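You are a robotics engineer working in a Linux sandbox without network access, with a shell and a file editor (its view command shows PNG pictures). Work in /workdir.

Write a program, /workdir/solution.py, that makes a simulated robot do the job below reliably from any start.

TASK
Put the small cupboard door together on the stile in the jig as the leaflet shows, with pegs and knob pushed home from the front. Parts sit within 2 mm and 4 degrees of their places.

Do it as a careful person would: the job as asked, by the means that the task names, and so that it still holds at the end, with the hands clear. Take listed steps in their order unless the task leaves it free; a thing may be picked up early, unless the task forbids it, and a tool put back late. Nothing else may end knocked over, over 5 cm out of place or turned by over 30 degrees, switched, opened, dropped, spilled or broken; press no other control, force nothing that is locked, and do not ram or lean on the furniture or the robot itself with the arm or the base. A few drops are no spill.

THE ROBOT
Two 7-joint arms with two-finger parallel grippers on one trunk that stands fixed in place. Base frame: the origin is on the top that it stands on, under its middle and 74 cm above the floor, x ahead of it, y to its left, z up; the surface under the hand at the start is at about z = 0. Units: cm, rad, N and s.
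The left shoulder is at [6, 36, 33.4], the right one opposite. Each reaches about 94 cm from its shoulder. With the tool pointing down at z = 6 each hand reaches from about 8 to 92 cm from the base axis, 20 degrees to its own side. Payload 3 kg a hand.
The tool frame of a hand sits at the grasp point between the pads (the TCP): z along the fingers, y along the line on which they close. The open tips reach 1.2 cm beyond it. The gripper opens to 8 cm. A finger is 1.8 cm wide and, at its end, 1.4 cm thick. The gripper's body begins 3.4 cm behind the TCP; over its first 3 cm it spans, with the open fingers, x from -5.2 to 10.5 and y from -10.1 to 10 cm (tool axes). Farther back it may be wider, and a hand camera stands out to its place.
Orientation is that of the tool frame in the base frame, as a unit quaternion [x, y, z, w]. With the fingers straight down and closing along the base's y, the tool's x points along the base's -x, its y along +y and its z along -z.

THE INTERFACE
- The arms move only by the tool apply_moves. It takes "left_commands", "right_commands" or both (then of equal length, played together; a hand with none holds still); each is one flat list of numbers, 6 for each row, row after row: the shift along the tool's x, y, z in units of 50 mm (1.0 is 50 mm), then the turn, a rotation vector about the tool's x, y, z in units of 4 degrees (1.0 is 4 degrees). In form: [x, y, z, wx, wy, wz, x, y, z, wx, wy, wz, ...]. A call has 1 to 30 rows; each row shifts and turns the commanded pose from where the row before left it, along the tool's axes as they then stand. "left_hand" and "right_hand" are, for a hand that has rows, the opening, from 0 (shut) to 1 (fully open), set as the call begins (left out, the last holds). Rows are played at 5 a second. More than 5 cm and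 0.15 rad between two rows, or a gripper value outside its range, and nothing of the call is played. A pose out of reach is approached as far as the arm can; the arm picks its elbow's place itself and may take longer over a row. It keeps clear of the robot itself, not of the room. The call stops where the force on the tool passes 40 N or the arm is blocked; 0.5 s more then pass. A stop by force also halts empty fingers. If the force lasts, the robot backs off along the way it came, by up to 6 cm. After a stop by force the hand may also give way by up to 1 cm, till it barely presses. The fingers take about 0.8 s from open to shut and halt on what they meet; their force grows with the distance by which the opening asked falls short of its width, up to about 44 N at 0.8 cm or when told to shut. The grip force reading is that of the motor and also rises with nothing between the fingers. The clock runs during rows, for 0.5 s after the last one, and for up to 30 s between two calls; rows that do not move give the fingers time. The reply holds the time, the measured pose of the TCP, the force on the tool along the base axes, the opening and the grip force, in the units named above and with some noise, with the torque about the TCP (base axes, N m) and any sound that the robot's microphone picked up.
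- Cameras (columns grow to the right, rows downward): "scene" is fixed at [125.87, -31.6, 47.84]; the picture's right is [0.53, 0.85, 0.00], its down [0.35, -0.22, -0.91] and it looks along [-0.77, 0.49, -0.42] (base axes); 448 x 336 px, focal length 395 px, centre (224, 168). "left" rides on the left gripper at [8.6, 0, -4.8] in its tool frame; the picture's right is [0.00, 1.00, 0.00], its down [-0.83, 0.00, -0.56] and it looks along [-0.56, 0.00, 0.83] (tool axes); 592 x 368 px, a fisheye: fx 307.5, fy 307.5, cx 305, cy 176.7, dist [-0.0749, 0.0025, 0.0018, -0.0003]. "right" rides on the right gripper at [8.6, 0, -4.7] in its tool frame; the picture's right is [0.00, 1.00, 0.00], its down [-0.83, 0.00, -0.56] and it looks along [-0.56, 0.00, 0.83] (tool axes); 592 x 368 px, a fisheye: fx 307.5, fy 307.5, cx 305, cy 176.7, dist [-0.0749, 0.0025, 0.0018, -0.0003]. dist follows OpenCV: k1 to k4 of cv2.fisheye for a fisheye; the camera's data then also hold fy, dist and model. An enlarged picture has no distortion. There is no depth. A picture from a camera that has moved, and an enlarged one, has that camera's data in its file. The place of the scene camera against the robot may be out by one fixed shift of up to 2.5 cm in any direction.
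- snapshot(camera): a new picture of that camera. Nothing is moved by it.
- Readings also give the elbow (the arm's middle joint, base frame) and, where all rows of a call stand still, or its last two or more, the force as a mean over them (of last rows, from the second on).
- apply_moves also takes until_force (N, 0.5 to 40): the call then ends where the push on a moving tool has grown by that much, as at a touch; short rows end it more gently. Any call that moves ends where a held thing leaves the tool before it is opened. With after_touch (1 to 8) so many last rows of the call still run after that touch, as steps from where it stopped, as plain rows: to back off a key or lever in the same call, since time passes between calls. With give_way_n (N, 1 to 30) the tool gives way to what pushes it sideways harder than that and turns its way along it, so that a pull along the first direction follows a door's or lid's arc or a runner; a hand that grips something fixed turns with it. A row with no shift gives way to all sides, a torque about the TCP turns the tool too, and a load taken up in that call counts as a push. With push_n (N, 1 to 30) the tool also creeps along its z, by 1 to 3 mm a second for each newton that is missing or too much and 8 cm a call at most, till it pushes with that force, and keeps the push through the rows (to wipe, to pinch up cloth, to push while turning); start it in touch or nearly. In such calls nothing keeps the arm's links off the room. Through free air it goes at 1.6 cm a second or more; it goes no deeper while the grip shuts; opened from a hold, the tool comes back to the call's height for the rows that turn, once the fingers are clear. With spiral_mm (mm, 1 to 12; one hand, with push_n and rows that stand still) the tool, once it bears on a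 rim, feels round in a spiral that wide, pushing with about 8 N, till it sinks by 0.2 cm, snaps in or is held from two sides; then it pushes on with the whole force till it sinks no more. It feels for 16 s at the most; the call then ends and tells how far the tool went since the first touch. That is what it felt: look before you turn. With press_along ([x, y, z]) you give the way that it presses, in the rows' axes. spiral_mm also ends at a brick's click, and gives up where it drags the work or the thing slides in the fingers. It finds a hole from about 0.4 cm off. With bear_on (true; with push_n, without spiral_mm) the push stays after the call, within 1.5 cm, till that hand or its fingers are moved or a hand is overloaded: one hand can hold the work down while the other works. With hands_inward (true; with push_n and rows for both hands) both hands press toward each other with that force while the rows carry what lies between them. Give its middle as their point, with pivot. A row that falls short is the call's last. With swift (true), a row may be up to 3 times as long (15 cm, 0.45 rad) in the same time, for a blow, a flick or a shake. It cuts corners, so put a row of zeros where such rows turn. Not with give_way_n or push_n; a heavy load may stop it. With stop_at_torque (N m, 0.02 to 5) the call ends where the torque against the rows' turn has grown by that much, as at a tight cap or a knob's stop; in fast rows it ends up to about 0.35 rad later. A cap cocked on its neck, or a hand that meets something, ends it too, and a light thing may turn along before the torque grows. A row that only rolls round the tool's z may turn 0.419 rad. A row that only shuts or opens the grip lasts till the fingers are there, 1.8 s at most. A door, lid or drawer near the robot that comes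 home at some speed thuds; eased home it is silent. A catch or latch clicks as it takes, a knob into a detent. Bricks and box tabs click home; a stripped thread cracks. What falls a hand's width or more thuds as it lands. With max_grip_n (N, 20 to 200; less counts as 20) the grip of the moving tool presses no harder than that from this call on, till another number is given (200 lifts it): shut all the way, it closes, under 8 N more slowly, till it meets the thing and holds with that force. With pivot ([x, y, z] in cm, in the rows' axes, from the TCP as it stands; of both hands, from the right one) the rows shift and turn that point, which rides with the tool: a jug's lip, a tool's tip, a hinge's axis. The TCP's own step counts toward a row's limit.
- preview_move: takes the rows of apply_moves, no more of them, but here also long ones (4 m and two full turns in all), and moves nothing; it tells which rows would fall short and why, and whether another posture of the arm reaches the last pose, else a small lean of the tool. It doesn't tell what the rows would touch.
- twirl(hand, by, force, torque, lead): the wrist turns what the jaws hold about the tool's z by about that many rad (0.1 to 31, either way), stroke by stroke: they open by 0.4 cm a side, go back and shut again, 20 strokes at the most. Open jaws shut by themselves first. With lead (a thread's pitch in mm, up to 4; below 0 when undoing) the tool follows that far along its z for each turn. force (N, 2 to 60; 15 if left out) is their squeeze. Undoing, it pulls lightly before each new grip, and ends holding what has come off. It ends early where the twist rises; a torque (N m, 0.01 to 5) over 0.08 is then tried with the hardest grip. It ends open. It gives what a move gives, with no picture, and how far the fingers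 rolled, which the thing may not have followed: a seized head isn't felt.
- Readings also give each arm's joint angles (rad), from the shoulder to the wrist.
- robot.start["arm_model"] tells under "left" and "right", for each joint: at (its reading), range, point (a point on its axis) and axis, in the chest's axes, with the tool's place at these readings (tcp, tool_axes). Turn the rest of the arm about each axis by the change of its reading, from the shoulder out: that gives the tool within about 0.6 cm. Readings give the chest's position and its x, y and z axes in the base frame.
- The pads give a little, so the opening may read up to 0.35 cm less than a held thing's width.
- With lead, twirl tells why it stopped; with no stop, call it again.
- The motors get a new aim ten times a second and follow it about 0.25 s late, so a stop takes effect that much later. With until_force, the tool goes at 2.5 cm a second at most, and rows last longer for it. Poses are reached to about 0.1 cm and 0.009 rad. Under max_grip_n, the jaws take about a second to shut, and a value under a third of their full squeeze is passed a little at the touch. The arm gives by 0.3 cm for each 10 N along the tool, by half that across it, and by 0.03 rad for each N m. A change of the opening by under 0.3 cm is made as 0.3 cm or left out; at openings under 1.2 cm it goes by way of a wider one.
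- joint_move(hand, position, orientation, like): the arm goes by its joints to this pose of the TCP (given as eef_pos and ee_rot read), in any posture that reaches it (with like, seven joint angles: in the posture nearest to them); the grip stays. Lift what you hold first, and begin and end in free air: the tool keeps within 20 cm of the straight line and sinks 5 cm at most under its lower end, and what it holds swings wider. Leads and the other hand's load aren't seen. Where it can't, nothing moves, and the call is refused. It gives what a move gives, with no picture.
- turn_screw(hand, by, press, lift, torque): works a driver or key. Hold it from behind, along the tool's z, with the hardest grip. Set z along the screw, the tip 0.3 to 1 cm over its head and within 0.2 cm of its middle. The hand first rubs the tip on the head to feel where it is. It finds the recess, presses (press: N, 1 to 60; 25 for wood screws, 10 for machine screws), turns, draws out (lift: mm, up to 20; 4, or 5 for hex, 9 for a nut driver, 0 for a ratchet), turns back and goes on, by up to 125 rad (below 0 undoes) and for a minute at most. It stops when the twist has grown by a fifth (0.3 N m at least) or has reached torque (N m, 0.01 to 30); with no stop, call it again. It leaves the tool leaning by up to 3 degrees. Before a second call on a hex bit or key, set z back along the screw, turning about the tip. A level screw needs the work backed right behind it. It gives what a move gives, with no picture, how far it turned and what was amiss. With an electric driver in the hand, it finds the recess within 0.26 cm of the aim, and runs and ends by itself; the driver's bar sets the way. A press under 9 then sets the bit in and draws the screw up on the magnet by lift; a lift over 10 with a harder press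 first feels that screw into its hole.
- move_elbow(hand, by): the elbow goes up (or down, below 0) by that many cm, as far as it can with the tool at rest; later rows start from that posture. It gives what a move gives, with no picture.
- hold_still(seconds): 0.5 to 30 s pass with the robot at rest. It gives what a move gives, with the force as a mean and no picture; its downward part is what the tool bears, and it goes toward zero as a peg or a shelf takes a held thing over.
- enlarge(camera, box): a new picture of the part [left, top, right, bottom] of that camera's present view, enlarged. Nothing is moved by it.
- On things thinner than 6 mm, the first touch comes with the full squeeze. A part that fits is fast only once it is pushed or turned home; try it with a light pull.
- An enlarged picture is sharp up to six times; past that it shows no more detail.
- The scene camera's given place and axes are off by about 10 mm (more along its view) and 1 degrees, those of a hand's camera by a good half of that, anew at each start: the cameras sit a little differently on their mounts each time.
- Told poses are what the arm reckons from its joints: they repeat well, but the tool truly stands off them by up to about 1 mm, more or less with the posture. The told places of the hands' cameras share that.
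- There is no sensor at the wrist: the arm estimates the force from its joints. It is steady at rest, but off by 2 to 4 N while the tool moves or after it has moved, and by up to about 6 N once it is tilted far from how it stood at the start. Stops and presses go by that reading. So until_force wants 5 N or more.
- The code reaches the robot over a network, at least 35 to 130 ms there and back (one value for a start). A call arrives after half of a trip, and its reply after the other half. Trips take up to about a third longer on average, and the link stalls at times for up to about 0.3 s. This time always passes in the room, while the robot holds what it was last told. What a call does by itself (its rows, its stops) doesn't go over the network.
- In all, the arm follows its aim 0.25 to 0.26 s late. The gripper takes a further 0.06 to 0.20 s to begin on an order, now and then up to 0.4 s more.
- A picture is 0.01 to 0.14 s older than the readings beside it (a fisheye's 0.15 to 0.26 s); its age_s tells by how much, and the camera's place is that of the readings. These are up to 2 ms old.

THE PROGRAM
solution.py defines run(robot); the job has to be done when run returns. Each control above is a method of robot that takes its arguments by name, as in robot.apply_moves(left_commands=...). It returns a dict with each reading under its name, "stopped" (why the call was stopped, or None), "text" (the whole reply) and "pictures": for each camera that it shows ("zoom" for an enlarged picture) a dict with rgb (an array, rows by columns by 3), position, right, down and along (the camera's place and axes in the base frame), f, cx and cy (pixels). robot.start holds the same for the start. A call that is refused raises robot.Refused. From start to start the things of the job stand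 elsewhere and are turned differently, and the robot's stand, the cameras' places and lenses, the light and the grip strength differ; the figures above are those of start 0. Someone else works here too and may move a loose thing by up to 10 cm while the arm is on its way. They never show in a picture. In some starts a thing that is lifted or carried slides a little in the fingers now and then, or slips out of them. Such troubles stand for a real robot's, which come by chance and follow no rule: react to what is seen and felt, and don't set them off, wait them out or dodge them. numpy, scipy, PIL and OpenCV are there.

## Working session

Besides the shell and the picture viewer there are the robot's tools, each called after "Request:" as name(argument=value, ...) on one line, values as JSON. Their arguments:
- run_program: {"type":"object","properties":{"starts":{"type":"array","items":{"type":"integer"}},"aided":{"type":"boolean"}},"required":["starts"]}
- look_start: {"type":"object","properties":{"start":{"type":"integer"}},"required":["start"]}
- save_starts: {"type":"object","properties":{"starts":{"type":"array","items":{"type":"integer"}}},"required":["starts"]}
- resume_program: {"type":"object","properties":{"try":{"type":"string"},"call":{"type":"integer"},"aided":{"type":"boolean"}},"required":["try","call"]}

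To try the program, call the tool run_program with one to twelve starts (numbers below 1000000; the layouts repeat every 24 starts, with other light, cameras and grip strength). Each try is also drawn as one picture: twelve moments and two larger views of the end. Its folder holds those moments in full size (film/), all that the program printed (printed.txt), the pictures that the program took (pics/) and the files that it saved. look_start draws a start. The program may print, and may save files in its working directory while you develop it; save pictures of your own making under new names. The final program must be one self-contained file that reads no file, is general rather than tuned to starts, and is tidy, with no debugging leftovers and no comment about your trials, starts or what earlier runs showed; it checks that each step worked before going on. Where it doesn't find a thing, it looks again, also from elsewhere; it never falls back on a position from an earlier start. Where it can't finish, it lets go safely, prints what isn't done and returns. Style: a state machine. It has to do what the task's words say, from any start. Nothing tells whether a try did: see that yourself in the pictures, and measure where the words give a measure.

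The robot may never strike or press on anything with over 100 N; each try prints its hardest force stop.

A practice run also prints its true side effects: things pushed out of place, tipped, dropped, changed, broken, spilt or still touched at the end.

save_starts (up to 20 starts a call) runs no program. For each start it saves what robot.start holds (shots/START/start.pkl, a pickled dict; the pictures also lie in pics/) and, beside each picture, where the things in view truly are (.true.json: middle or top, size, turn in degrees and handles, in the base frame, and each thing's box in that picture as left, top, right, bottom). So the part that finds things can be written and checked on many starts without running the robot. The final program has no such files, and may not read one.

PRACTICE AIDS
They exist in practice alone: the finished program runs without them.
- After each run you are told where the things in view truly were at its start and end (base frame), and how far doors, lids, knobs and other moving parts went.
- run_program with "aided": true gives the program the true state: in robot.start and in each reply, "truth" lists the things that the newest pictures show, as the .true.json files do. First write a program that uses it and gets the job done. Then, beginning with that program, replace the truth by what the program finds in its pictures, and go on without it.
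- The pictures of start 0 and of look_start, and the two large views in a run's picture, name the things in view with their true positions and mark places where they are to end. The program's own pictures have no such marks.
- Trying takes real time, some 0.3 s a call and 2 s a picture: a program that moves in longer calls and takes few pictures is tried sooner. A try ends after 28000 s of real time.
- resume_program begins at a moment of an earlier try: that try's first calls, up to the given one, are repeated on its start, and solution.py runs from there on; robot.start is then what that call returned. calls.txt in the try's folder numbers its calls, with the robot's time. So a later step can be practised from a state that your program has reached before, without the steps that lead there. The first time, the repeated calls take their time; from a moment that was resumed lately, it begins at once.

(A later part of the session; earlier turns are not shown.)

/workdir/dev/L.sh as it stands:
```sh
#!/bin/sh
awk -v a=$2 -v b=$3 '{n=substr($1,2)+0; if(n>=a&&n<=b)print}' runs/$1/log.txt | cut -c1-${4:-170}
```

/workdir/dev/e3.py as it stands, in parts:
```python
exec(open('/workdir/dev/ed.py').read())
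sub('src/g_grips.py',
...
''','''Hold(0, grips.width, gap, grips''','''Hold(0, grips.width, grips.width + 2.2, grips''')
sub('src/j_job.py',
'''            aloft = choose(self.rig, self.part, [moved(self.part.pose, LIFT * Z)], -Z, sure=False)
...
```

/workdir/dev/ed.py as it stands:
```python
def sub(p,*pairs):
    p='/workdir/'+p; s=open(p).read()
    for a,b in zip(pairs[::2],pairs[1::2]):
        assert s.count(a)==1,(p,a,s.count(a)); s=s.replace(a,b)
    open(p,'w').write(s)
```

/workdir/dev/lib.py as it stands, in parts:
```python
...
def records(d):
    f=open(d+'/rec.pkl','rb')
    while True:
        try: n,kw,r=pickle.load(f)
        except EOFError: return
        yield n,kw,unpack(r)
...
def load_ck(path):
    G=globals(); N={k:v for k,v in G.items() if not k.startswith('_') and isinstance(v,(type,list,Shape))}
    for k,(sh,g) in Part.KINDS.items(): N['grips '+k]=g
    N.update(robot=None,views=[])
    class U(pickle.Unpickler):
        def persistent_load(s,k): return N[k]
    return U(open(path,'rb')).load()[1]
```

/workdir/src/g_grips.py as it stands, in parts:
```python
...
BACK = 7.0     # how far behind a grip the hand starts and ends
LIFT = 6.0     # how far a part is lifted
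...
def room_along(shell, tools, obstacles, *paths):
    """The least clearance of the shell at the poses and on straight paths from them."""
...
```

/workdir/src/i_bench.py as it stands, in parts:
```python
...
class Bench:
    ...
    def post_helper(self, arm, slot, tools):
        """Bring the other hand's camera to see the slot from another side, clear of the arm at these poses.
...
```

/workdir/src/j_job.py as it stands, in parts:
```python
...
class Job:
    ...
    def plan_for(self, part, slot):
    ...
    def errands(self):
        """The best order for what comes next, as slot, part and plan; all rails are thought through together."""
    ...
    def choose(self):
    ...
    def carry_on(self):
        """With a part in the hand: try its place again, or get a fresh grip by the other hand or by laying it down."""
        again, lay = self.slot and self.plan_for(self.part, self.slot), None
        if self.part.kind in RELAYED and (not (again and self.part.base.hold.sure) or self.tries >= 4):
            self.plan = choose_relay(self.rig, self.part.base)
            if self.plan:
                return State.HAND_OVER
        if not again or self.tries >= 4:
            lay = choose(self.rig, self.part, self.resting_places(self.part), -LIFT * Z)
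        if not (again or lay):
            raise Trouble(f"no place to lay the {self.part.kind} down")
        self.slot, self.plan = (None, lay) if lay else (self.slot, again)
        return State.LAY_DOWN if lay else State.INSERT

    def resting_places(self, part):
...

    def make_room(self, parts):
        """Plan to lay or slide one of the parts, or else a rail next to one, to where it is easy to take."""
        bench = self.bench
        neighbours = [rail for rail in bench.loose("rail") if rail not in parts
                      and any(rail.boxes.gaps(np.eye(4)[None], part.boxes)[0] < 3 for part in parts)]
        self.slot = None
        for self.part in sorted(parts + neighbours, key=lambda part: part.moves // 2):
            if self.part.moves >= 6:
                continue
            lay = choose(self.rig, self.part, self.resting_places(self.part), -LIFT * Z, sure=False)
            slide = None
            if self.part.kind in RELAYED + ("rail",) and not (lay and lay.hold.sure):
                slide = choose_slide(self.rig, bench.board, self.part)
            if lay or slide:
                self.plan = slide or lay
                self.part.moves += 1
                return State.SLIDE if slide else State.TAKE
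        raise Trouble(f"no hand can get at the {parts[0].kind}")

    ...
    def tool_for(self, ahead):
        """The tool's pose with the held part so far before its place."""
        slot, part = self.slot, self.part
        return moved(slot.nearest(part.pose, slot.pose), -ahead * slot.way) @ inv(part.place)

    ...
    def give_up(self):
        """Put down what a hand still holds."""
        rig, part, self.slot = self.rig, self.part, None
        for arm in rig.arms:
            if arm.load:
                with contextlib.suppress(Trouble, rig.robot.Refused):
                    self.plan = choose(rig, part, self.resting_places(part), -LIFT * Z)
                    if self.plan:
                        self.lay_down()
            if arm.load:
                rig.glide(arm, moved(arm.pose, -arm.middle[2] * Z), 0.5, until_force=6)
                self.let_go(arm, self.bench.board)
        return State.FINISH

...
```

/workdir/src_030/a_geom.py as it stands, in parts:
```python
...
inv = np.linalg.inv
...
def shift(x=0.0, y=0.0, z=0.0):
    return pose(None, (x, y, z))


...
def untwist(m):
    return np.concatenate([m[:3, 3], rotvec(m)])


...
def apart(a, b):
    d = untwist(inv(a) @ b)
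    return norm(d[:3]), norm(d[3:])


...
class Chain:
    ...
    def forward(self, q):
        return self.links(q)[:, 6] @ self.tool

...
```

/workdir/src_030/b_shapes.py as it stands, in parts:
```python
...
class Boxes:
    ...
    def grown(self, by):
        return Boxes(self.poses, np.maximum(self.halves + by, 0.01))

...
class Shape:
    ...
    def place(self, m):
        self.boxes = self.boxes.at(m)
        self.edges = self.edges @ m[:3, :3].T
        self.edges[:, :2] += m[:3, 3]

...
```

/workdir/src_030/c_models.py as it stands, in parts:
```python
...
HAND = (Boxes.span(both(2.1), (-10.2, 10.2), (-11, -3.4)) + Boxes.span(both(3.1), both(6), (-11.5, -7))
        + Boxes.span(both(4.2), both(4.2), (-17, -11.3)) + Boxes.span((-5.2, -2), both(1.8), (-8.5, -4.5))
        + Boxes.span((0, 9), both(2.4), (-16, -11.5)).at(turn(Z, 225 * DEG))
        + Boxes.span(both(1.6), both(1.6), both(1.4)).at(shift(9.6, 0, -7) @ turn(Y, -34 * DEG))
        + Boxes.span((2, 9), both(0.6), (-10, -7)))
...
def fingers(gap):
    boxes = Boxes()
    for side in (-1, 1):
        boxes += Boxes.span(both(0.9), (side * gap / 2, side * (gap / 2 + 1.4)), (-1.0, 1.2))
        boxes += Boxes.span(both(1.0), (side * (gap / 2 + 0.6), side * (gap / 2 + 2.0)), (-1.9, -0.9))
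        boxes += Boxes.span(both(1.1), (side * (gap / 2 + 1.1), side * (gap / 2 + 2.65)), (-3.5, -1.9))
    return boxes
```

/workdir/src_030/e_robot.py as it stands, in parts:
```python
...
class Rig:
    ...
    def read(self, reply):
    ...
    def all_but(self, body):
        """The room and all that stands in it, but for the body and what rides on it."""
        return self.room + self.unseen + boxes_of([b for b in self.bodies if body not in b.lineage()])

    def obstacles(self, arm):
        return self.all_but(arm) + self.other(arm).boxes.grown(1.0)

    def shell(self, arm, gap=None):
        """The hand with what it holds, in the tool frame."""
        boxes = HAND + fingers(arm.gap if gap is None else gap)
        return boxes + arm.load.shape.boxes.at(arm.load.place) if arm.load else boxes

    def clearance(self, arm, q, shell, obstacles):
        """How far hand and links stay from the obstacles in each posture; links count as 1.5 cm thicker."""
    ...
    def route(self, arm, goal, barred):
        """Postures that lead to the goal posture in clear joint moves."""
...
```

```bash
cd /workdir && cat dev/lib.py dev/rec.py | head -190; ls runs/031_start3/ck | tail -12; cat dev/inject.py
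```

```text
import pickle,glob,time,sys
exec(''.join(open(f).read() for f in sorted(glob.glob('/workdir/src/*.py'))))
def log(*a): print(*a)
def keep(*a): pass
np.set_printoptions(precision=3,suppress=True,linewidth=150)
def draw(v,bodies,sc=1,extra=()):
    im=cv2.resize(v.rgb[...,::-1].copy(),None,fx=sc,fy=sc,interpolation=cv2.INTER_CUBIC if sc>=1 else cv2.INTER_AREA)
    scr=boxes_of(list(bodies)+list(extra))
    for k,b in enumerate(bodies):
        pts,n=v.outline(b,scr,900)
        if len(pts):
            px,_=v.project(carry(b.pose,pts))
            for p in (px+0.5)*sc: cv2.circle(im,(int(p[0]),int(p[1])),0,[(0,255,0),(0,0,255),(255,0,255),(0,255,255)][k%4],-1)
    return im
def sheet(ims,nc,out='/workdir/dev/m.png'):
    h=max(i.shape[0] for i in ims); w=max(i.shape[1] for i in ims); nr=(len(ims)+nc-1)//nc
    M=np.zeros((nr*h,nc*w,3),np.uint8)
    for k,i in enumerate(ims):
        r,c=divmod(k,nc); M[r*h:r*h+i.shape[0],c*w:c*w+i.shape[1]]=i
    cv2.imwrite(out,M)
def ortho(v,F,xr,yr,s,grid=1):
    A,Bq=np.meshgrid(np.arange(xr[0],xr[1],1/s)+.5/s,np.arange(yr[0],yr[1],1/s)+.5/s)
    px,ok=v.project(carry(F,np.dstack([A,Bq,0*A])))
    im=cv2.remap(v.rgb[...,::-1].copy(),px.astype('f4'),None,cv2.INTER_CUBIC)
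    for g in np.arange(math.ceil(xr[0]/grid)*grid,xr[1],grid):
        x=int((g-xr[0])*s); im[::4,x]=(0,255,0); cv2.putText(im,f'{g:g}',(x,12),0,.4,(0,0,255),1)
    for g in np.arange(math.ceil(yr[0]/grid)*grid,yr[1],grid):
        y=int((g-yr[0])*s); im[y,::4]=(0,255,0); cv2.putText(im,f'{g:g}',(0,y),0,.4,(0,0,255),1)
    return im
def unpack(r):
    if isinstance(r,str): return r
    r['pictures']={c:{**p,'rgb':cv2.imdecode(np.frombuffer(p['rgb'],np.uint8),1)} for c,p in r['pictures'].items()}; return r
def records(d):
    f=open(d+'/rec.pkl','rb')
    while True:
        try: n,kw,r=pickle.load(f)
        except EOFError: return
        yield n,kw,unpack(r)
class End(BaseException): pass
class Replay:
    class Refused(Exception): pass
    def __init__(s,d,upto=10**9):
        s.it=records(d); s.start=next(s.it)[2]; s.n=0; s.upto=upto; s.truth=s.start.get('truth'); s.time=0
    def __getattr__(s,name):
        def call(**kw):
            s.n+=1
            try: n,k,r=next(s.it)
            except StopIteration: raise End('end')
            if n!=name or s.n>s.upto: raise End(f'call {s.n}: recorded {n}, asked {name}')
            if isinstance(r,str): raise s.Refused(r)
            s.time=r.get('time',s.time)
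            if r.get('truth'): s.truth=r['truth']
            return r
        return call
def true_things(start):
    import json
    T={}
    for c in ['scene','right','left']:
        for t in json.load(open(f'/workdir/shots/{start%24}/pics/000_{c}.true.json'))['things']: T[t['name'],tuple(t['centre'])]=t
    return list(T.values())
def true_board(start):
    b=[t for t in true_things(start) if t['name']=='door board'][0]; return shift(*b['centre'][:2],0)@turn(Z,135*DEG)
def load_views(d):
    it=records(d); st=next(it)[2]
    class R: start=st
    rig=Rig(R); arms={"left": rig.left, "right": rig.right, "scene": None}
    v0=[rig.view_of(p, arms[n]) for n,p in st['pictures'].items()]; vs=[]; truth={}
    for n,kw,r in it:
        if isinstance(r,str): continue
        rig.read(r)
        for t in r.get('truth') or []: truth[t['name'],tuple(t['centre'])]=t
        if n=='enlarge': vs.append(rig.view_of(r['pictures']['zoom'],arms[kw['camera']])); vs[-1].cam=kw['camera']
    return rig,v0,vs,list(truth.values())
def calibrated(d):
    s=int(d.split('start')[1]); rig,v0,vs,truth=load_views(d)
    B,sc=find_board(v0,rig.rng); B,sc=find_board(vs,rig.rng,B)
    board=Body('board',BOARD,B); hinge=Body('hinge',HINGE_STILE,HINGE_AT,board)
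    stile=Body('stile',KNOB_STILE,shift(0,-11,3)@turn(X,math.pi),board)
    panels=[Body('panel',PANEL,shift(x,y,6.45),board) for x,y in PANEL_RACKS]
    L=[rig.left.lens,rig.right.lens,rig.scene_lens]
    sl={board:[3,3,.05,.001,.001,.1],hinge:None,stile:None,panels[0]:None,panels[1]:None}
    fit(vs,sl,rough=(3,2,1.2,.7),reach=(.5,.3,.2,.1),lenses=L,count=200)
    return rig,vs,list(sl),true_things(s)
def cached(d):
    s=int(d.split('start')[1]); rig,v0,vs,truth=load_views(d); B,L=pickle.load(open('/workdir/dev/cache.pkl','rb'))[d]
    rig.left.lens.fix,rig.right.lens.fix,rig.scene_lens.fix=L
    board=Body('board',BOARD,B); hinge=Body('hinge',HINGE_STILE,HINGE_AT,board)
    stile=Body('stile',KNOB_STILE,shift(0,-11,3)@turn(X,math.pi),board)
    panels=[Body('panel',PANEL,shift(x,y,6.45),board) for x,y in PANEL_RACKS]
    pins=[Body('peg',PEG,shift(x,y,CRADLE_TOP),board) for x,y in PEG_CRADLES]+[Body('knob',KNOB,shift(*KNOB_CRADLE,CRADLE_TOP),board)]
    return rig,vs,[board,hinge,stile]+panels+pins,true_things(s)
SURVEYS=sorted(glob.glob('/workdir/runs/009*')+glob.glob('/workdir/runs/010*'))
def load_ck(path):
    G=globals(); N={k:v for k,v in G.items() if not k.startswith('_') and isinstance(v,(type,list,Shape))}
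    for k,(sh,g) in Part.KINDS.items(): N['grips '+k]=g
    N.update(robot=None,views=[])
    class U(pickle.Unpickler):
        def persistent_load(s,k): return N[k]
    return U(open(path,'rb')).load()[1]


import pickle, time as _time, os
np.set_printoptions(precision=3, suppress=True, linewidth=200)
_R=[None]; _LOG=open('log.txt','w'); _K=[0]
def log(*a):
    a=[' '.join(f'{getattr(k,"kind",k)[:5]}:{v[0]:.2f}/{v[1]}' for k,v in x.items()) if isinstance(x,dict) else ' '.join(map(str,x)) if isinstance(x,list) else x for x in a]
    print(f'[{_R[0].n} t{_R[0].time:.0f}]' if _R[0] else '',*a,file=_LOG,flush=True)
def _draw(v,bodies):
    im=v.rgb[...,::-1].copy(); scr=boxes_of(bodies)
    for k,b in enumerate(bodies):
        pts,n=v.outline(b,scr,500)
        if len(pts):
            for p in v.project(carry(b.pose,pts))[0]: im[int(p[1]+.5),int(p[0]+.5)]=[(0,255,0),(0,0,255),(255,0,255),(0,255,255)][k%4]
    return im
def keep(views,bodies,tag):
    os.makedirs('k',exist_ok=True); _K[0]+=1; n=_R[0].n if _R[0] else _K[0]
    ims=[_draw(v,bodies) for v in views]; h=max(i.shape[0] for i in ims)
    cv2.imwrite(f'k/{n:04d}_{tag}.jpg',np.hstack([np.pad(i,((0,h-i.shape[0]),(0,0),(0,0))) for i in ims]),[1,92])
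    pickle.dump(([(v.rgb,v.pose,v.f,v.centre) for v in views],[(b.kind,b.pose) for b in bodies]),open(f'k/{n:04d}_{tag}.pkl','wb'))
def _pack(r):
    r=dict(r); r['pictures']={c:{**p,'rgb':cv2.imencode('.png',p['rgb'])[1].tobytes()} for c,p in r.get('pictures',{}).items()}
    return r
class Rec:
    def __init__(s,robot):
        s.r=robot; s.start=robot.start; s.Refused=robot.Refused; s.f=open('rec.pkl','wb'); pickle.dump(('start',{},_pack(robot.start)),s.f); s.n=0; s.truth=robot.start.get('truth'); s.time=0; _R[0]=s
    def __getattr__(s,name):
        def call(**kw):
            s.n+=1
            try: r=getattr(s.r,name)(**kw)
            except s.Refused as e:
                log('   [refused]',name,e); pickle.dump((name,kw,str(e)),s.f); s.f.flush(); raise
            pickle.dump((name,kw,_pack(r)),s.f); s.f.flush()
            s.time=r.get('time',s.time)
            if r.get('truth'): s.truth=r['truth']
            if r['stopped'] and 'as was asked' not in r['stopped']: log(f'   [{name} stopped]',r['stopped'][:85])
            if 'heard:' in r.get('text',''): log('   [sound]',r['text'].split('heard:')[1].split('\n')[0])
            return r
        return call
def _named():
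    G=globals(); N={k:v for k,v in G.items() if not k.startswith('_') and isinstance(v,(type,list,Shape))}
    for k,(sh,g) in Part.KINDS.items(): N['grips '+k]=g
    return N
def checkpoint(job):
    ids={id(v):k for k,v in _named().items()}; ids[id(job.rig.robot)]='robot'; ids[id(job.bench.views)]='views'
    class P(pickle.Pickler):
        def persistent_id(s,o): return ids.get(id(o))
    os.makedirs('ck',exist_ok=True); P(open(f'ck/{_R[0].n:04d}.pkl','wb')).dump((_R[0].n,job))
def restored(robot,path='/workdir/dev/resume.pkl'):
    N={**_named(),'robot':robot,'views':[]}
    class U(pickle.Unpickler):
        def persistent_load(s,k): return N[k]
    n,job=U(open(path,'rb')).load()
    if _R[0]: _R[0].n=n
    job.rig.read(robot.start); return job
_run=run
def run(robot):
    t=_time.time()
    try: _run(Rec(robot))
    except Trouble as e: log('TROUBLE',e); print('TROUBLE',e)
    finally: print('real',round(_time.time()-t),'cpu',round(_time.process_time()))
0282.pkl
0326.pkl
0368.pkl
0410.pkl
0449.pkl
0477.pkl
0480.pkl
0482.pkl
0484.pkl
0486.pkl
0488.pkl
0490.pkl


# development only: lets parts fall, to practise the recovery
DROPS = eval(open('/workdir/dev/drops.txt').read())
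_take = Job.take
def _dropping_take(self):
    state = _take(self)
    arm = self.plan.arm
    if state is State.INSERT and DROPS.get(self.part.kind):
        drop = DROPS[self.part.kind].pop(0)
        if drop:
            B = self.bench.board.pose[:3, :3]
            goal = moved(arm.pose, B @ np.array(drop[:3], float))
            goal[:3, :3] = (B @ twist((0, 0, 0, *drop[3:]))[:3, :3] @ B.T) @ goal[:3, :3]
            self.rig.glide(arm, goal)
            self.rig.jaws(arm, arm.gap + 3)
            self.rig.read(self.rig.robot.hold_still(seconds=1.5))
            log("@@@ dropped", self.part.kind, drop)
            raise Knock("dropped for practice")
    return state
Job.take = _dropping_take
_jobrun = Job.run
def _rolling_run(self):
    for p in self.bench.loose("peg", "knob"):
        p.place = rolled(p.place, Z)
    _jobrun(self)
Job.run = _rolling_run
```

```bash
cd /workdir && cat src/e_robot.py
```

```text
# ----------------------------------------------------------------------------
# The arms: clearance, paths, moves and pictures
# ----------------------------------------------------------------------------
class Trouble(Exception):
    """A step did not work."""


class NoWay(Trouble):
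    """An arm cannot get to where it should."""


class Knock(Trouble):
    """An arm met something in what should have been free air."""


class Arm(Body):
    """One arm. As a body it is its tool frame, on which a held part rides."""

    def __init__(self, name, model, chest):
        super().__init__(name, None, np.eye(4))
        self.name, self.chain = name, Chain(model, chest)
        self.lens = Lens()
        self.q, self.gap, self.squeeze = self.chain.at, 8.0, 0.0
        self.aim = None                       # the pose last commanded, from which rows go on
        self.load, self.hold = None, None     # the part in the hand, and how it was taken
        shoulder, _, upper, elbow, wrist, _, flange = self.chain.points
        bend, side, back = self.chain.axes[3], self.chain.axes[5], -self.chain.tool[:3, 2]
        fore = self.chain.axes[4] * np.sign(self.chain.axes[4] @ (wrist - elbow))
        balls = [(1, shoulder + s * (upper - shoulder), 6.3) for s in (0.45, 0.7, 0.95)]
        balls += [(2, elbow + s * bend, 5.8) for s in (-6, 0, 6)]
        balls += [(4, wrist - s * fore + t * side, r) for s, t, r in
                  ((35, 0, 5.8), (29, 0, 5.8), (23, 0, 5.6), (18, 5, 4.6), (12, 8, 4), (6, 9, 4), (0, 8, 5.2))]
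        balls += [(5, wrist + s * side, 5.2) for s in (-1, 3)]
        balls += [(5, flange + s * back, 4.8) for s in (7.5, 11, 14.5)]
        self.ball_links, self.ball_points, self.ball_radii = (np.array(c) for c in zip(*balls))
        self.column = Boxes.span(both(8, shoulder[0]), both(8, shoulder[1]), (0, shoulder[2] + 6))
        self.column += Boxes.span((shoulder[0] - 16, shoulder[0] + 9), both(10, shoulder[1]), (0, 14))

    def balls(self, links):
        m = links[:, self.ball_links]
        return np.einsum("nkab,kb->nka", m[..., :3, :3], self.ball_points) + m[..., :3, 3]

    def limbs(self, q=None, swell=0.9):
        """Boxes round the links."""
        links = self.chain.links(self.q if q is None else q)
        poses = links[0, self.ball_links].copy()
        poses[:, :3, 3] = self.balls(links)[0]
        return Boxes(poses, swell * self.ball_radii[:, None] * np.ones(3))

    @property
    def boxes(self):
        return (HAND + fingers(self.gap)).at(self.pose) + self.limbs()


class Rig:
    """The robot, and the bodies that it has to keep clear of."""

    def __init__(self, robot):
        self.robot, self.rng = robot, np.random.default_rng(1)
        start = robot.start
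        chest = pose(np.array(start["chest axes"]).T, start["chest position"])
        self.arms = self.left, self.right = [Arm(n, start["arm_model"][n], chest) for n in ("left", "right")]
        self.scene_lens = Lens()
        self.cameras = start["pictures"]
        self.room = (Boxes.span((-40, 140), both(120), (-20, 0)) + Boxes.span((-20, 5.5), both(5), (0, 110))
                     + Boxes.span((-40, 6), both(26), (0, 15)) + self.left.column + self.right.column)
        self.bodies, self.unseen = [], Boxes()
        self.read(start)
        for arm in self.arms:
            arm.aim = arm.pose

    def other(self, arm):
        return self.right if arm is self.left else self.left

    def read(self, reply):
        for arm in self.arms:
            if arm.name + "_eef_pos" in reply:
                arm.pose = pose(Rotation.from_quat(reply[arm.name + "_ee_rot"]).as_matrix(),
                                reply[arm.name + "_eef_pos"])
                arm.q = np.array(reply[arm.name + "_joint angles"])
                arm.gap, arm.squeeze = reply[arm.name + "_finger_gap"], reply[arm.name + "_gripper_force"]
                arm.force = np.array(reply[arm.name + "_wrist_force"])  # DBG
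        return reply

    # -- clearance -----------------------------------------------------------
    def all_but(self, body):
        """The room and all that stands in it, but for the body and what rides on it."""
        return self.room + self.unseen + boxes_of([b for b in self.bodies if body not in b.lineage()])

    def obstacles(self, arm):
        return self.all_but(arm) + self.other(arm).boxes.grown(1.0)

    def shell(self, arm, gap=None):
        """The hand with what it holds, in the tool frame."""
        boxes = HAND + fingers(arm.gap if gap is None else gap)
        return boxes + arm.load.shape.boxes.at(arm.load.place) if arm.load else boxes

    def clearance(self, arm, q, shell, obstacles):
        """How far hand and links stay from the obstacles in each posture; links count as 1.5 cm thicker."""
        links = arm.chain.links(q)
        tools, balls = links[:, 6] @ arm.chain.tool, arm.balls(links)
        gaps = obstacles.distances(balls[:, 2:].reshape(-1, 3)).min(axis=0).reshape(len(links), -1)
        gaps = (gaps - arm.ball_radii[2:]).min(axis=1) - 1.5
        own = np.einsum("nba,nkb->nka", tools[:, :3, :3], balls[:, :11] - tools[:, None, :3, 3])
        own = (shell + HAND).distances(own.reshape(-1, 3)).min(axis=0).reshape(len(links), -1) - arm.ball_radii[:11]
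        return np.minimum(np.minimum(gaps, own.min(axis=1) - 0.5), shell.gaps(tools, obstacles))

    def postures(self, arm, goals, tries=8):
        """Postures for each goal, (goals, tries, 7), and how awkward each is (inf where it falls short)."""
        goals = np.reshape(goals, (-1, 4, 4))
        chain = arm.chain
        seeds = np.tile(chain.at, (len(goals), tries, 1))
        way = goals[:, :3, 3] - 15 * goals[:, :3, 2] - chain.points[0]
        seeds[..., 0] = chain.axes[0, 2] * np.arctan2(way[:, 1], way[:, 0])[:, None]
        seeds[..., 1:6] = 0.5, 0, 1.8, 0, 1.2
        seeds[..., 6] = np.resize([0.8, -2.4, -0.8], tries)
        seeds[:, 4:, :6] += self.rng.normal(size=seeds[:, 4:, :6].shape) * [0.3, 0.2, 0.4, 0.2, 1.0, 0.4]
        seeds[:, 3] = arm.q
        q, ok = chain.solve(np.repeat(goals, tries, axis=0), seeds, 36, 0.08)
        cost = (4 * np.maximum(0.45 - chain.room(q), 0) + 0.8 * np.abs(q[:, 2]) + 0.2 * np.abs(q[:, 4])
                + 3 * np.maximum(0.85 - q[:, 3], 0) + 2 * np.maximum(0.35 - q[:, 5], 0))
        ok &= (chain.room(q) > 0.12) & (q[:, 3] > 0.6)
        return q.reshape(len(goals), tries, 7), np.where(ok, cost, np.inf).reshape(len(goals), tries)

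    def reachable(self, arm, goals, shell, obstacles, margin, tries=8):
        """For each goal the best posture that is clear, and its awkwardness."""
        q, cost = self.postures(arm, goals, tries)
        ok = np.isfinite(cost)
        if ok.any():
            cost[ok] = np.where(self.clearance(arm, q[ok], shell, obstacles) > margin, cost[ok], np.inf)
        best = (cost + 0.1 * norm(q - arm.q, axis=2)).argmin(axis=1)
        rows = np.arange(len(q))
        return q[rows, best], cost[rows, best]

    # -- moves ---------------------------------------------------------------
    def leg_is_clear(self, arm, a, b, shell, obstacles, margins, most):
        """Tells whether a move is clear, be it straight in the joints or straight in space."""
        share = np.linspace(0, 1, 4 + int(np.abs(b - a) @ [30, 30, 20, 20, 10, 10, 5]))
        q = a + share[:, None] * (b - a)
        tools = arm.chain.forward(q)
        path = tools[:, :3, 3]
        way = unit(path[-1] - path[0])
        along = np.clip((path - path[0]) @ way, 0, norm(path[-1] - path[0]))
        if (norm(path - path[0] - along[:, None] * way, axis=1).max() > 17
                or path[:, 2].min() < min(path[0, 2], path[-1, 2]) - 4):
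            return False
        need = np.minimum(most, np.minimum(margins[0] + 0.1 * norm(path - path[0], axis=1),
                                           margins[1] + 0.1 * norm(path - path[-1], axis=1)))
        straight = tools[0] @ twist(np.outer(share, np.append(np.zeros(3), rotvec(inv(tools[0]) @ tools[-1]))))
        straight[:, :3, 3] = path[0] + np.outer(share, path[-1] - path[0])
        return all((self.clearance(arm, q[part], shell, obstacles) > need[part]).all()
                   and (shell.gaps(straight[part], obstacles) > need[part]).all()
                   for part in (slice(2, None, 5), slice(None)))

    def route(self, arm, goal, barred):
        """Postures that lead to the goal posture in clear joint moves."""
        shell, obstacles = self.shell(arm), self.obstacles(arm)
        nodes = np.array([arm.q, goal])
        for count, most in ((0, 2.9), (20, 2.9), (30, 2.0), (40, 1.5), (60, 1.0)):
            if count:
                ends = arm.chain.forward(nodes[:2])
                shares = np.concatenate([[0, 1, 0, 1, 0, 1, 0.5, 0.5], self.rng.uniform(0, 1, count)])
                seeds = arm.q + shares[:, None] * (goal - arm.q)
                aims = arm.chain.forward(seeds)
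                aims[:, :3, 3] = ends[0, :3, 3] + shares[:, None] * (ends[1, :3, 3] - ends[0, :3, 3])
                aims[:2] = ends @ shift(z=-4 - 0.1 * count)
                aims[2:8, 2, 3] += 6, 6, 16, 16, 8, 20
                aims[8:, :3, 3] += self.rng.normal(size=(count, 3)) * [7, 7, 0]
                aims[8:, 2, 3] = self.rng.uniform(22, 48, count)
                extra = arm.chain.solve(aims, seeds, 12)[0]
                extra = extra[(self.clearance(arm, extra, shell, obstacles) > 1.5) & (arm.chain.room(extra) > 0.1)]
                nodes = np.vstack([nodes, extra])
            margins = np.minimum(most / 2, self.clearance(arm, nodes, shell, obstacles) - 0.25)
            costs = norm(nodes[:, None] - nodes[None], axis=2) + 1.0
            for a, b in barred:
                costs[np.ix_(norm(nodes - a, axis=1) < 0.1, norm(nodes - b, axis=1) < 0.1)] = np.inf
            clear = set()
            for _ in range(60):
                _, before = dijkstra(costs, indices=0, return_predecessors=True)
                if before[1] < 0:
                    break
                path = [1]
                while path[0]:
                    path.insert(0, before[path[0]])
                for a, b in zip(path, path[1:]):
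                    if (a, b) not in clear and not self.leg_is_clear(arm, nodes[a], nodes[b], shell, obstacles,
                                                                     margins[[a, b]], most):
                        costs[a, b] = np.inf
                        break
                    clear.add((a, b))
                else:
                    return nodes[path[1:]]
        raise NoWay(f"no clear way for the {arm.name} arm")

    def travel(self, arm, goal):
        """Go through free air to the goal posture. A short leg that the joints refuse is felt along in a line."""
        barred = []
        for _ in range(10):
            for q in self.route(arm, goal, barred):
                aim = arm.chain.forward(q)[0]
                try:
                    reply = self.read(self.robot.joint_move(
                        hand=arm.name, position=aim[:3, 3].tolist(), like=q.tolist(),
                        orientation=Rotation.from_matrix(aim[:3, :3]).as_quat().tolist()))
                except self.robot.Refused:
                    if np.dot(apart(arm.pose, aim), (1, 15)) > 18:
                        barred.append((arm.q, q))
                        break
                    reply = self.play(arm, self.rows(arm.aim, aim, 1.0), until_force=12)
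                arm.aim = aim
                if reply["stopped"] or apart(arm.pose, aim)[0] > 1:
                    arm.aim = arm.pose
                    raise Knock(f"the {arm.name} arm was stopped on its way: {reply['stopped']}")
            else:
                self.read(self.robot.hold_still(seconds=0.7))
                return
        raise NoWay(f"the {arm.name} arm refuses every way")

    def go(self, arm, goal, margin=0.5):
        q, cost = self.reachable(arm, goal, self.shell(arm), self.obstacles(arm), margin, 24)
        if not np.isfinite(cost[0]):
            raise NoWay(f"out of the {arm.name} arm's reach")
        self.travel(arm, q[0])

    def play(self, arm, rows, **options):
        """Play rows of shifts (cm) and turns (rad); the reply is that of the last call made."""
        rows = np.reshape(rows, (-1, 6))
        for some in np.split(rows, range(30, len(rows), 30)):
            options[arm.name + "_commands"] = (some / ([5.0] * 3 + [4 * DEG] * 3)).ravel().tolist()
            reply = self.read(self.robot.apply_moves(**options))
            start, arm.aim = arm.aim, functools.reduce(np.matmul, twist(some), arm.aim)
            if "row's line" in (reply["stopped"] or ""):
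                way = arm.aim[:3, 3] - start[:3, 3]
                arm.aim = between(start, arm.aim, (arm.middle - start[:3, 3]) @ way / max(way @ way, 1e-6))
            elif reply["stopped"] or "push_n" in options:
                arm.aim = arm.pose
            log("aim?", arm.name, untwist(inv(arm.aim) @ arm.pose)) if apart(arm.aim, arm.pose)[0] > 0.15 and "until_force" not in options else None  # DBG
            if reply["stopped"]:
                break
        return reply

    @staticmethod
    def rows(start, goal, step):
        far, angle = apart(start, goal)
        count = max(1, math.ceil(far / step), math.ceil(angle / min(0.1, 0.08 * step)))
        marks = [between(start, goal, k / count) for k in range(count + 1)]
        return [untwist(inv(a) @ b) for a, b in zip(marks, marks[1:])]

    def glide(self, arm, goal, step=1.5, **options):
        """Move the tool on a straight line, by so many cm a row. Tells whether nothing stopped it."""
        return not self.play(arm, self.rows(arm.aim, goal, step), **options)["stopped"]

    def settle(self, arm, goal, step=1.5):
        """Glide through free air, and see that the tool is there."""
        for _ in range(3):
            if not self.glide(arm, goal, step):
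                raise Knock(f"the {arm.name} hand met something")
            far, angle = apart(arm.pose, goal)
            if far < 0.14 and angle < 0.014:
                return
            arm.aim = arm.pose
        if far > 0.4 or angle > 0.04:
            raise Trouble(f"the {arm.name} hand falls short")

    def jaws(self, arm, gap):
        """Set the fingers' opening; a stop halts them, so they are told again."""
        for _ in range(3):
            if not self.play(arm, np.zeros((1, 6)), **{arm.name + "_hand": float(np.clip(gap / 8, 0, 1))})["stopped"]:
                return

    # -- pictures ------------------------------------------------------------
    def view_of(self, picture, arm):
        own = Boxes() if arm is None else (HAND.only([0]) + fingers(arm.gap)).at(arm.pose)
        others = boxes_of([a for a in self.arms if a is not arm])
        return View(picture, arm.lens if arm else self.scene_lens, own.grown(0.12) + others, self.arms)

    def picture(self, arm, points):
        """An enlarged picture of the points by the arm's camera, or by the scene camera for None."""
        name = arm.name if arm else "scene"
        data = self.cameras[name]
        camera = arm.pose @ CAMERA_MOUNT @ arm.lens.fix if arm else View(data, self.scene_lens).pose
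        p = carry(inv(camera), points)
        corners = np.clip(p[:, :2] / np.maximum(p[:, 2:], 0.5), -0.95, 0.95)
        corners = grid(*np.transpose([corners.min(axis=0), corners.max(axis=0)]))
        if arm:
            angle = np.arctan(norm(corners, axis=1))[:, None]
            corners = unit(corners) * angle * (1 + data["dist"][0] * angle ** 2)
        size = np.array(data["rgb"].shape[1::-1])
        pixels = corners * data["f"] + [data["cx"], data["cy"]]
        low, high = np.clip(pixels.min(axis=0), 0, size), np.clip(pixels.max(axis=0), 0, size)
        half = np.clip((high - low) / 2, size / 12, 190)
        middle = np.clip((low + high) / 2, np.minimum(half, size / 2), np.maximum(size - half, size / 2))
        box = np.concatenate([np.maximum(middle - half, 0), np.minimum(middle + half, size)])
        return self.view_of(self.robot.enlarge(camera=name, box=box.round().astype(int).tolist())["pictures"]["zoom"], arm)

    def viewpoint(self, arm, target, eyes, penalties=None, unlike=()):
        """A clear posture from which the arm's camera, at one of the eyes, looks at the target.

        Cameras that are turned as in the views named by unlike count as worse.
        """
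        goals, costs = [], []
        for k, eye in enumerate(eyes):
            aim = frame(target - eye, np.cross(target - eye, [0.6, 0.8, 0.01]), eye)
            for roll in np.arange(10) * math.pi / 5:
                camera = aim @ turn(Z, roll) @ turn(X, -0.08)
                goals.append(camera @ inv(CAMERA_MOUNT))
                costs.append((0 if penalties is None else penalties[k])
                             + sum(max(0, camera[:3, 1] @ v.told[:3, 1]) ** 2 for v in unlike))
        goals, costs = np.array(goals), np.array(costs, float)
        shell, obstacles = self.shell(arm), self.obstacles(arm)
        keep = (goals[:, 2, 2] < 0.2) & (shell.gaps(goals, obstacles) > 2)
        if not keep.any():
            return None, np.inf
        q, cost = self.reachable(arm, goals[keep], shell, obstacles, 1.5, 5)
        cost += costs[keep] + 0.3 * norm(q - arm.q, axis=1)
        return q[cost.argmin()], cost.min()

    def park(self, arm, wide=False):
        """Draw the arm back, high on its own side; if wide, well out to that side."""
        shoulder = arm.chain.points[0]
        goals = [frame(-Z, Y, shoulder * [1, out, 0] + [ahead, 0, 46]) for ahead, out in ((33, 1.35), (20, 1.85))[wide:]]
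        if all(apart(arm.pose, goal)[0] > 3 for goal in goals):
            self.go(arm, goals[0])

    def bring(self, arm, q):
        """Get the other arm out of the way, and go to the posture."""
        other = self.other(arm)
        across = arm.balls(arm.chain.links(q))[0, :, 1] * np.sign(other.chain.points[0, 1])
        self.park(other, wide=bool(across.max() > 22))
        self.travel(arm, q)
```

```bash
cd /workdir && export OMP_NUM_THREADS=1 && cat > dev/t50.py <<'EOF'
exec(open('/workdir/dev/lib.py').read())
job=load_ck('runs/031_start3/ck/0477.pkl')
rig,bench,part,slot=job.rig,job.bench,job.part,job.slot
arm=part.base
print(arm.hold, untwist(part.place@arm.hold.tool))
tg=job.resting_places(part); print(len(tg))
obst=rig.all_but(part)
places=np.array(tg)@inv(part.place)
room=room_along(HAND.grown(0.25)+fingers(1.3+0.9),places,obst,-BACK*places[:,:3,2],LIFT*Z)
print(room)
print(room_along(fingers(1.3+0.9),places,obst,-BACK*places[:,:3,2],LIFT*Z))
print(job.plan_for(part,slot))
EOF
python3 dev/t50.py
```

```text
Hold(cost=np.float64(0.0), width=1.3, gap=3.5, tool=array([[ 0.   , -1.   ,  0.   ,  0.   ],
       [-0.766, -0.   ,  0.643, -1.461],
       [-0.643, -0.   , -0.766,  0.191],
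       [ 0.   ,  0.   ,  0.   ,  1.   ]]), sure=True) [-0.191  0.105 -0.082  0.036  0.049  0.032]
13
[-7.09  -6.406 -5.18  -3.386 -1.797 -0.608 -0.456 -0.955 -2.703 -4.064 -5.882 -7.085 -7.956]
[-1.275 -1.439 -1.021 -0.945 -0.681 -0.248  0.293 -0.326 -0.799 -1.096 -1.317 -1.734 -1.391]
Plan(cost=np.float64(1.1413292476609476), arm=<__main__.Arm object at 0x7fe259bcfb60>, hold=Hold(cost=np.float64(0.0), width=1.3, gap=3.5, tool=array([[ 0.031, -0.999, -0.037,  0.108],
       [-0.733, -0.048,  0.679, -1.54 ],
       [-0.68 ,  0.006, -0.734,  0.001],
       [ 0.   ,  0.   ,  0.   ,  1.   ]]), sure=True), target=array([[-0.701, -0.713, -0.01 , 51.88 ],
       [ 0.713, -0.701,  0.004, -2.013],
       [-0.01 , -0.005,  1.   ,  6.587],
       [ 0.   ,  0.   ,  0.   ,  1.   ]]), q_pick=array([ 0.346,  0.707,  0.113,  1.799,  0.745,  1.04 , -2.398]), q_place=array([ 0.314,  0.724,  0.104,  1.767,  0.734,  1.067, -2.424]))
```

```bash
cd /workdir && python3 - <<'EOF'
exec(open('dev/ed.py').read())
sub('src/j_job.py', """            lay = choose(self.rig, self.part, self.resting_places(self.part), -LIFT * Z)
        if not (again or lay):""", """            lay = self.plan_to_lay(self.part)
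        if not (again or lay):""",
"""    def make_room(self, parts):
""", """    def plan_to_lay(self, part):
        \"\"\"A plan to lay the held part down; if it has slid too far for that, to put it back as it was taken.\"\"\"
        back = self.bench.board.pose @ part.rest @ part.base.hold.tool @ part.place
        return choose(self.rig, part, self.resting_places(part), -LIFT * Z) or choose(self.rig, part, [back], -LIFT * Z)

    def make_room(self, parts):
""",
"""                    self.plan = choose(rig, part, self.resting_places(part), -LIFT * Z)
""", """                    self.plan = self.plan_to_lay(part)
""")
EOF
grep -c "helper [0-9]" runs/031_*/log.txt; grep -n "no way for\|no helper" runs/03[01]_*/log.txt runs/02[2-9]_*/log.txt | head -30; dev/L.sh 031_start7 1 120 | cut -c1-200 | tail -42
```

```text
runs/031_start0/log.txt:36
runs/031_start10/log.txt:40
runs/031_start13/log.txt:37
runs/031_start17/log.txt:36
runs/031_start2/log.txt:35
runs/031_start20/log.txt:39
runs/031_start21/log.txt:36
runs/031_start3/log.txt:22
runs/031_start4/log.txt:36
runs/031_start7/log.txt:32
runs/031_start10/log.txt:31:[63 t121] no way for the helper
runs/031_start10/log.txt:60:[111 t205] no helper 40
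runs/031_start10/log.txt:188:[366 t564] no helper 20
runs/031_start13/log.txt:183:[395 t630] no helper 20
runs/031_start17/log.txt:205:[427 t694] no helper 20
runs/031_start2/log.txt:167:[346 t532] no helper 21
runs/031_start20/log.txt:210:[407 t667] no helper 21
runs/031_start21/log.txt:185:[376 t635] no helper 20
runs/031_start4/log.txt:215:[453 t762] no helper 21
runs/031_start7/log.txt:42:[85 t186] no way for the helper
runs/031_start7/log.txt:194:[384 t630] no helper 21
runs/022_start15/log.txt:185:[397 t623] no way for the helper
runs/022_start16/log.txt:168:[344 t541] no way for the helper
runs/022_start19/log.txt:30:[73 t131] no way for the helper
runs/022_start22/log.txt:74:[164 t279] no way for the helper
runs/022_start22/log.txt:204:[428 t669] no way for the helper
runs/029_start14/log.txt:17:[561 t856] no way for the helper
[57 t112] groove 1 0.59 0.84 20
[57 t112] lead 2.0
[58 t112] track 0.87 0.87 [0. 0. 0.]
[58 t112] --- SLIDE
[58 t112] ===== slide right [-29.714  -3.399   2.421   0.097  -2.174  -2.175] [-33.714   1.601   2.428   0.097  -2.174  -2.175]
[63 t135]   align 0.92 0.89>0.89 [-0.099  0.081  0.049] 
[63 t135] seek rail 0.95 [ 0.003  0.026  0.029 -0.003 -0.     0.004]
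[66 t141] aim? right [ 0.043  0.004 -0.259  0.003  0.003  0.001]
[66 t141] pressing [-1.1 -1.2  6.5]
[67 t144] aim? right [-0.096 -0.12  -0.208 -0.002 -0.001 -0.004]
[67 t144] slid [2.7 3.7 3.4]
[71 t147]   align 0.9 0.81>0.84 [-0.063  0.064 -0.002] 
[71 t147] seek rail 0.5 0.96 [-0.34   0.413  0.03  -0.005  0.001 -0.042]
[72 t147] track 0.84 0.87 [0.019 0.025 0.001]
[72 t147] ===== middle rail right 2.8 True x [ 0.    -0.502 -0.865] z [ 0.001  0.865 -0.502] at [ 0.004  4.309 14.126]
[77 t168]   align 0.86 0.65>0.72 [-0.038  0.139 -0.008] 
[77 t168] seek rail 0.94 [ 0.044 -0.042 -0.01   0.001 -0.001 -0.002]
[80 t174] shut 3.15 3.2 [ 0.5 -0.2  2.8] 43.3
[85 t186] no way for the helper
[87 t186]   align 0.97 0.99>0.99 [-0.016 -0.026  0.003] 
[87 t186] seek rail 0.9 [-0.025  0.051 -0.05  -0.002  0.011  0.   ]
[87 t186] measure rail 0.94 door 0.97 hand [-0.035  0.069  0.018 -0.001  0.012 -0.002] 0
[90 t201] measure rail 0.94 door 0.95 hand [-0.022  0.069  0.036  0.     0.011 -0.001] 2
[92 t204] pushed 10 left 2.284 [-0.913 -0.498  1.303] [-0.023  0.014  0.   ]
[92 t204] !!! trouble in INSERT the rail does not go in
[92 t204] --- RECOVER
[95 t207] track 0.9 0.87 [ 0.01  -0.005 -0.   ]
[98 t214] helper 4.2 [ 24.094 -24.012   2.863]
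[101 t214]   align 0.97 0.99>0.99 [-0.019 -0.035 -0.002] helper 0.97>0.97 [ 0.046 -0.043 -0.034]
[101 t214] seek rail 0.74 0.74 0.73 0.74 [ 0.051  0.023 -0.032  0.004 -0.005 -0.016]
[101 t214] measure rail 0.96 door 0.97 hand [0.023 0.075 0.001 0.007 0.007 0.   ] 0
[105 t216] measure rail 0.95 door 0.95 hand [ 0.033  0.075 -0.016  0.011  0.006  0.004] 3
[107 t222] pushed 10 left -0.012 [-1.626  0.496  0.5  ] [ 0.004 -0.005 -0.   ]
[110 t222]   align 0.97 0.90>0.90 [ 0.    -0.045  0.02 ] helper 0.97>0.97 [ 0.002 -0.062 -0.032]
[110 t222] seek rail 0.64 0.63 0.67 0.66 [-0.06  -0.029  0.027 -0.065 -0.007 -0.035]
[110 t222] measure rail 0.9 door 0.97 hand [-0.037  0.047  0.026 -0.007  0.006 -0.003] 0
[110 t222] entered -0.0 0.13 0.02
[113 t227] track 0.93 0.87 [-0.001 -0.009 -0.   ]
[119 t235]   align 0.96 0.96>0.96 [-0.054 -0.04   0.038] 
[119 t235] out middle rail -0.036 0.9 0.81 0.63 0.65 0.61 0.58 0.55 0.48
[120 t235] track 0.88 0.87 [ 0.    -0.006 -0.   ]
[120 t235] ===== end rail right 1.1 True x [-1.     0.    -0.001] z [ 0.001 -0.002 -1.   ] at [-9.997  5.017 15.919]
```

```bash
cd /workdir && export OMP_NUM_THREADS=1 && ls runs/031_start7/ck runs/031_start10/ck | head -50 | tr '\n' ' '; cat > dev/t51.py <<'EOF'
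exec(open('/workdir/dev/lib.py').read())
import sys
d,ck,upto=sys.argv[1],sys.argv[2],int(sys.argv[3])
job=load_ck(f'runs/{d}/ck/{ck}.pkl')
rig,bench=job.rig,job.bench
for s in bench.slots: s.pushes=[]
job.slot,job.part,job.plan=job.errands()[0]
for n,(name,kw,r) in enumerate(records('runs/'+d)):
    if n>upto: break
    if not isinstance(r,str): rig.read(r)
arm=job.plan.arm; part=job.part; slot=job.slot
part.base,part.place=arm,inv(job.plan.hold.tool); arm.load,arm.hold=part,job.plan.hold
print(arm.name, apart(arm.pose,job.tool_for(slot.depth+2)))
way_in=[job.tool_for(a) for a in np.linspace(slot.depth+0.6,0,4)]
def travel(h,q):
    sh,ob=rig.shell(h),rig.obstacles(h)
    print('from',h.q,h.middle,rig.clearance(h,h.q,sh,ob),'\nto',q,h.chain.forward(q)[0][:3,3],h.chain.forward(q)[0][:3,2],rig.clearance(h,q,sh,ob), 'other', arm.middle)
    t=time.time()
    try: print(rig.route(h,q,[]))
    finally: print(time.time()-t)
rig.travel=travel
for k in range(4): bench.post_helper(arm,slot,way_in+[way_in[-1]@shift(z=-BACK)])
EOF
python3 dev/t51.py 031_start7 0071 85
```

```text
runs/031_start10/ck: 0030.pkl 0049.pkl 0072.pkl 0097.pkl 0127.pkl 0172.pkl 0215.pkl 0256.pkl 0297.pkl 0325.pkl 0353.pkl 0385.pkl 0435.pkl 0488.pkl 0523.pkl 0562.pkl 0563.pkl  runs/031_start7/ck: 0030.pkl 0057.pkl 0071.pkl 0094.pkl 0119.pkl 0156.pkl 0195.pkl 0237.pkl 0244.pkl 0250.pkl 0291.pkl 0332.pkl 0371.pkl 0403.pkl 0455.pkl 0507.pkl 0560.pkl 0561.pkl right (np.float64(0.9533953713944504), np.float64(0.005543438224223494))
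from [-0.374 -0.653  0.003  2.353  0.009  1.442 -0.37 ] [38.99 48.6  46.02] [5.] 
to [-0.033  0.614 -0.06   2.07   0.971  1.678 -1.357] [48.56  22.399 11.852] [-0.483 -0.857 -0.181] [2.242] other [44.04 -2.66 19.56]
[[-0.033  0.614 -0.06   2.07   0.971  1.678 -1.357]]
0.10175299644470215
helper 4.1 [ 46.158 -27.354  42.026]
from [-0.374 -0.653  0.003  2.353  0.009  1.442 -0.37 ] [38.99 48.6  46.02] [5.] 
to [-0.033  0.614 -0.06   2.07   0.971  1.678 -1.357] [48.56  22.399 11.852] [-0.483 -0.857 -0.181] [2.242] other [44.04 -2.66 19.56]
[[-0.033  0.614 -0.06   2.07   0.971  1.678 -1.357]]
0.10136294364929199
helper 4.0 [ 46.158 -27.354  42.026]
from [-0.374 -0.653  0.003  2.353  0.009  1.442 -0.37 ] [38.99 48.6  46.02] [5.] 
to [-0.303  0.187  0.135  2.827  1.445  1.465 -0.885] [35.037 20.755 15.25 ] [ 0.06  -0.994 -0.096] [2.62] other [44.04 -2.66 19.56]
[[-0.303  0.187  0.135  2.827  1.445  1.465 -0.885]]
0.0780031681060791
helper 5.2 [ 46.158 -27.354  42.026]
from [-0.374 -0.653  0.003  2.353  0.009  1.442 -0.37 ] [38.99 48.6  46.02] [5.] 
to [-0.113  0.077  0.079  2.698  1.268  1.17  -1.957] [40.112 22.122 14.723] [-0.086 -0.885 -0.457] [5.] other [44.04 -2.66 19.56]
[[-0.113  0.077  0.079  2.698  1.268  1.17  -1.957]]
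0.0838775634765625
helper 4.6 [ 46.158 -27.354  42.026]
```

```bash
cd /workdir && sed -n 38,44p runs/031_start7/log.txt | cut -c1-250; sed -n 27,33p runs/031_start10/log.txt | cut -c1-250; export OMP_NUM_THREADS=1; sed -i 's/for k in range(4): bench/for k in range(14): bench/' dev/t51.py; python3 dev/t51.py 031_start7 0071 85 | grep -v "^from\|^helper" | cut -c1-200
```

```text
[72 t147] ===== middle rail right 2.8 True x [ 0.    -0.502 -0.865] z [ 0.001  0.865 -0.502] at [ 0.004  4.309 14.126]
[77 t168]   align 0.86 0.65>0.72 [-0.038  0.139 -0.008] 
[77 t168] seek rail 0.94 [ 0.044 -0.042 -0.01   0.001 -0.001 -0.002]
[80 t174] shut 3.15 3.2 [ 0.5 -0.2  2.8] 43.3
[85 t186] no way for the helper
[87 t186]   align 0.97 0.99>0.99 [-0.016 -0.026  0.003] 
[87 t186] seek rail 0.9 [-0.025  0.051 -0.05  -0.002  0.011  0.   ]
[50 t86] ===== middle rail right 3.1 True x [ 0.001 -0.501 -0.865] z [ 0.001  0.865 -0.501] at [-0.017  4.313 12.123]
[55 t106]   align 0.91 0.79>0.87 [-0.062 -0.045 -0.091] 
[55 t106] seek rail 0.88 [ 0.005  0.012  0.048 -0.001  0.006  0.001]
[58 t111] shut 3.14 3.2 [ 1.9 -0.7  0.3] 31.4
[63 t121] no way for the helper
[65 t121]   align 0.97 0.94>0.94 [-0.001 -0.171 -0.047] 
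[65 t121] seek rail 0.79 0.78 0.78 0.78 [-0.121 -0.035 -0.057 -0.006  0.009 -0.011]
right (np.float64(0.9533953713944504), np.float64(0.005543438224223494))
to [-0.033  0.614 -0.06   2.07   0.971  1.678 -1.357] [48.56  22.399 11.852] [-0.483 -0.857 -0.181] [2.242] other [44.04 -2.66 19.56]
[[-0.033  0.614 -0.06   2.07   0.971  1.678 -1.357]]
0.11033296585083008
to [-0.033  0.614 -0.06   2.07   0.971  1.678 -1.357] [48.56  22.399 11.852] [-0.483 -0.857 -0.181] [2.242] other [44.04 -2.66 19.56]
[[-0.033  0.614 -0.06   2.07   0.971  1.678 -1.357]]
0.10827755928039551
to [-0.303  0.187  0.135  2.827  1.445  1.465 -0.885] [35.037 20.755 15.25 ] [ 0.06  -0.994 -0.096] [2.62] other [44.04 -2.66 19.56]
[[-0.303  0.187  0.135  2.827  1.445  1.465 -0.885]]
0.08298373222351074
to [-0.113  0.077  0.079  2.698  1.268  1.17  -1.957] [40.112 22.122 14.723] [-0.086 -0.885 -0.457] [5.] other [44.04 -2.66 19.56]
[[-0.113  0.077  0.079  2.698  1.268  1.17  -1.957]]
0.08724832534790039
to [-0.113  0.077  0.079  2.698  1.268  1.17  -1.957] [40.112 22.122 14.723] [-0.086 -0.885 -0.457] [5.] other [44.04 -2.66 19.56]
[[-0.113  0.077  0.079  2.698  1.268  1.17  -1.957]]
0.08841729164123535
to [-0.033  0.614 -0.06   2.07   0.971  1.678 -1.357] [48.56  22.399 11.852] [-0.483 -0.857 -0.181] [2.242] other [44.04 -2.66 19.56]
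[[-0.033  0.614 -0.06   2.07   0.971  1.678 -1.357]]
0.10558700561523438
to [-0.113  0.077  0.079  2.698  1.268  1.17  -1.957] [40.112 22.122 14.723] [-0.086 -0.885 -0.457] [5.] other [44.04 -2.66 19.56]
[[-0.113  0.077  0.079  2.698  1.268  1.17  -1.957]]
0.0885932445526123
to [-0.208  0.186  0.042  2.827  1.452  1.482 -0.887] [35.037 20.755 15.25 ] [ 0.06  -0.994 -0.096] [2.62] other [44.04 -2.66 19.56]
[[-0.208  0.186  0.042  2.827  1.452  1.482 -0.887]]
0.0837867259979248
to [-0.033  0.614 -0.06   2.07   0.971  1.678 -1.357] [48.56  22.399 11.852] [-0.483 -0.857 -0.181] [2.242] other [44.04 -2.66 19.56]
[[-0.033  0.614 -0.06   2.07   0.971  1.678 -1.357]]
0.10360479354858398
to [-0.272  0.508  0.019  2.609  1.396  1.701 -0.331] [38.672 22.273 12.862] [ 0.076 -0.988  0.134] [2.438] other [44.04 -2.66 19.56]
[[-0.272  0.508  0.019  2.609  1.396  1.701 -0.331]]
0.08719587326049805
to [ 0.922 -0.233 -0.013  2.788 -2.214  0.281 -3.159] [28.764  3.195 19.152] [ 0.585 -0.394 -0.709] [4.368] other [44.04 -2.66 19.56]
9.23239779472351
no way for the helper
to [ 1.012 -0.288 -0.127  2.87  -2.049  0.428  1.616] [30.193  6.098 18.889] [ 0.672 -0.284 -0.683] [2.309] other [44.04 -2.66 19.56]
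10.058290481567383
no way for the helper
to [-0.113  0.077  0.079  2.698  1.268  1.17  -1.957] [40.112 22.122 14.723] [-0.086 -0.885 -0.457] [5.] other [44.04 -2.66 19.56]
[[-0.113  0.077  0.079  2.698  1.268  1.17  -1.957]]
0.08905792236328125
to [-0.272  0.508  0.019  2.609  1.396  1.701 -0.331] [38.672 22.273 12.862] [ 0.076 -0.988  0.134] [2.438] other [44.04 -2.66 19.56]
[[-0.272  0.508  0.019  2.609  1.396  1.701 -0.331]]
0.0843505859375
```

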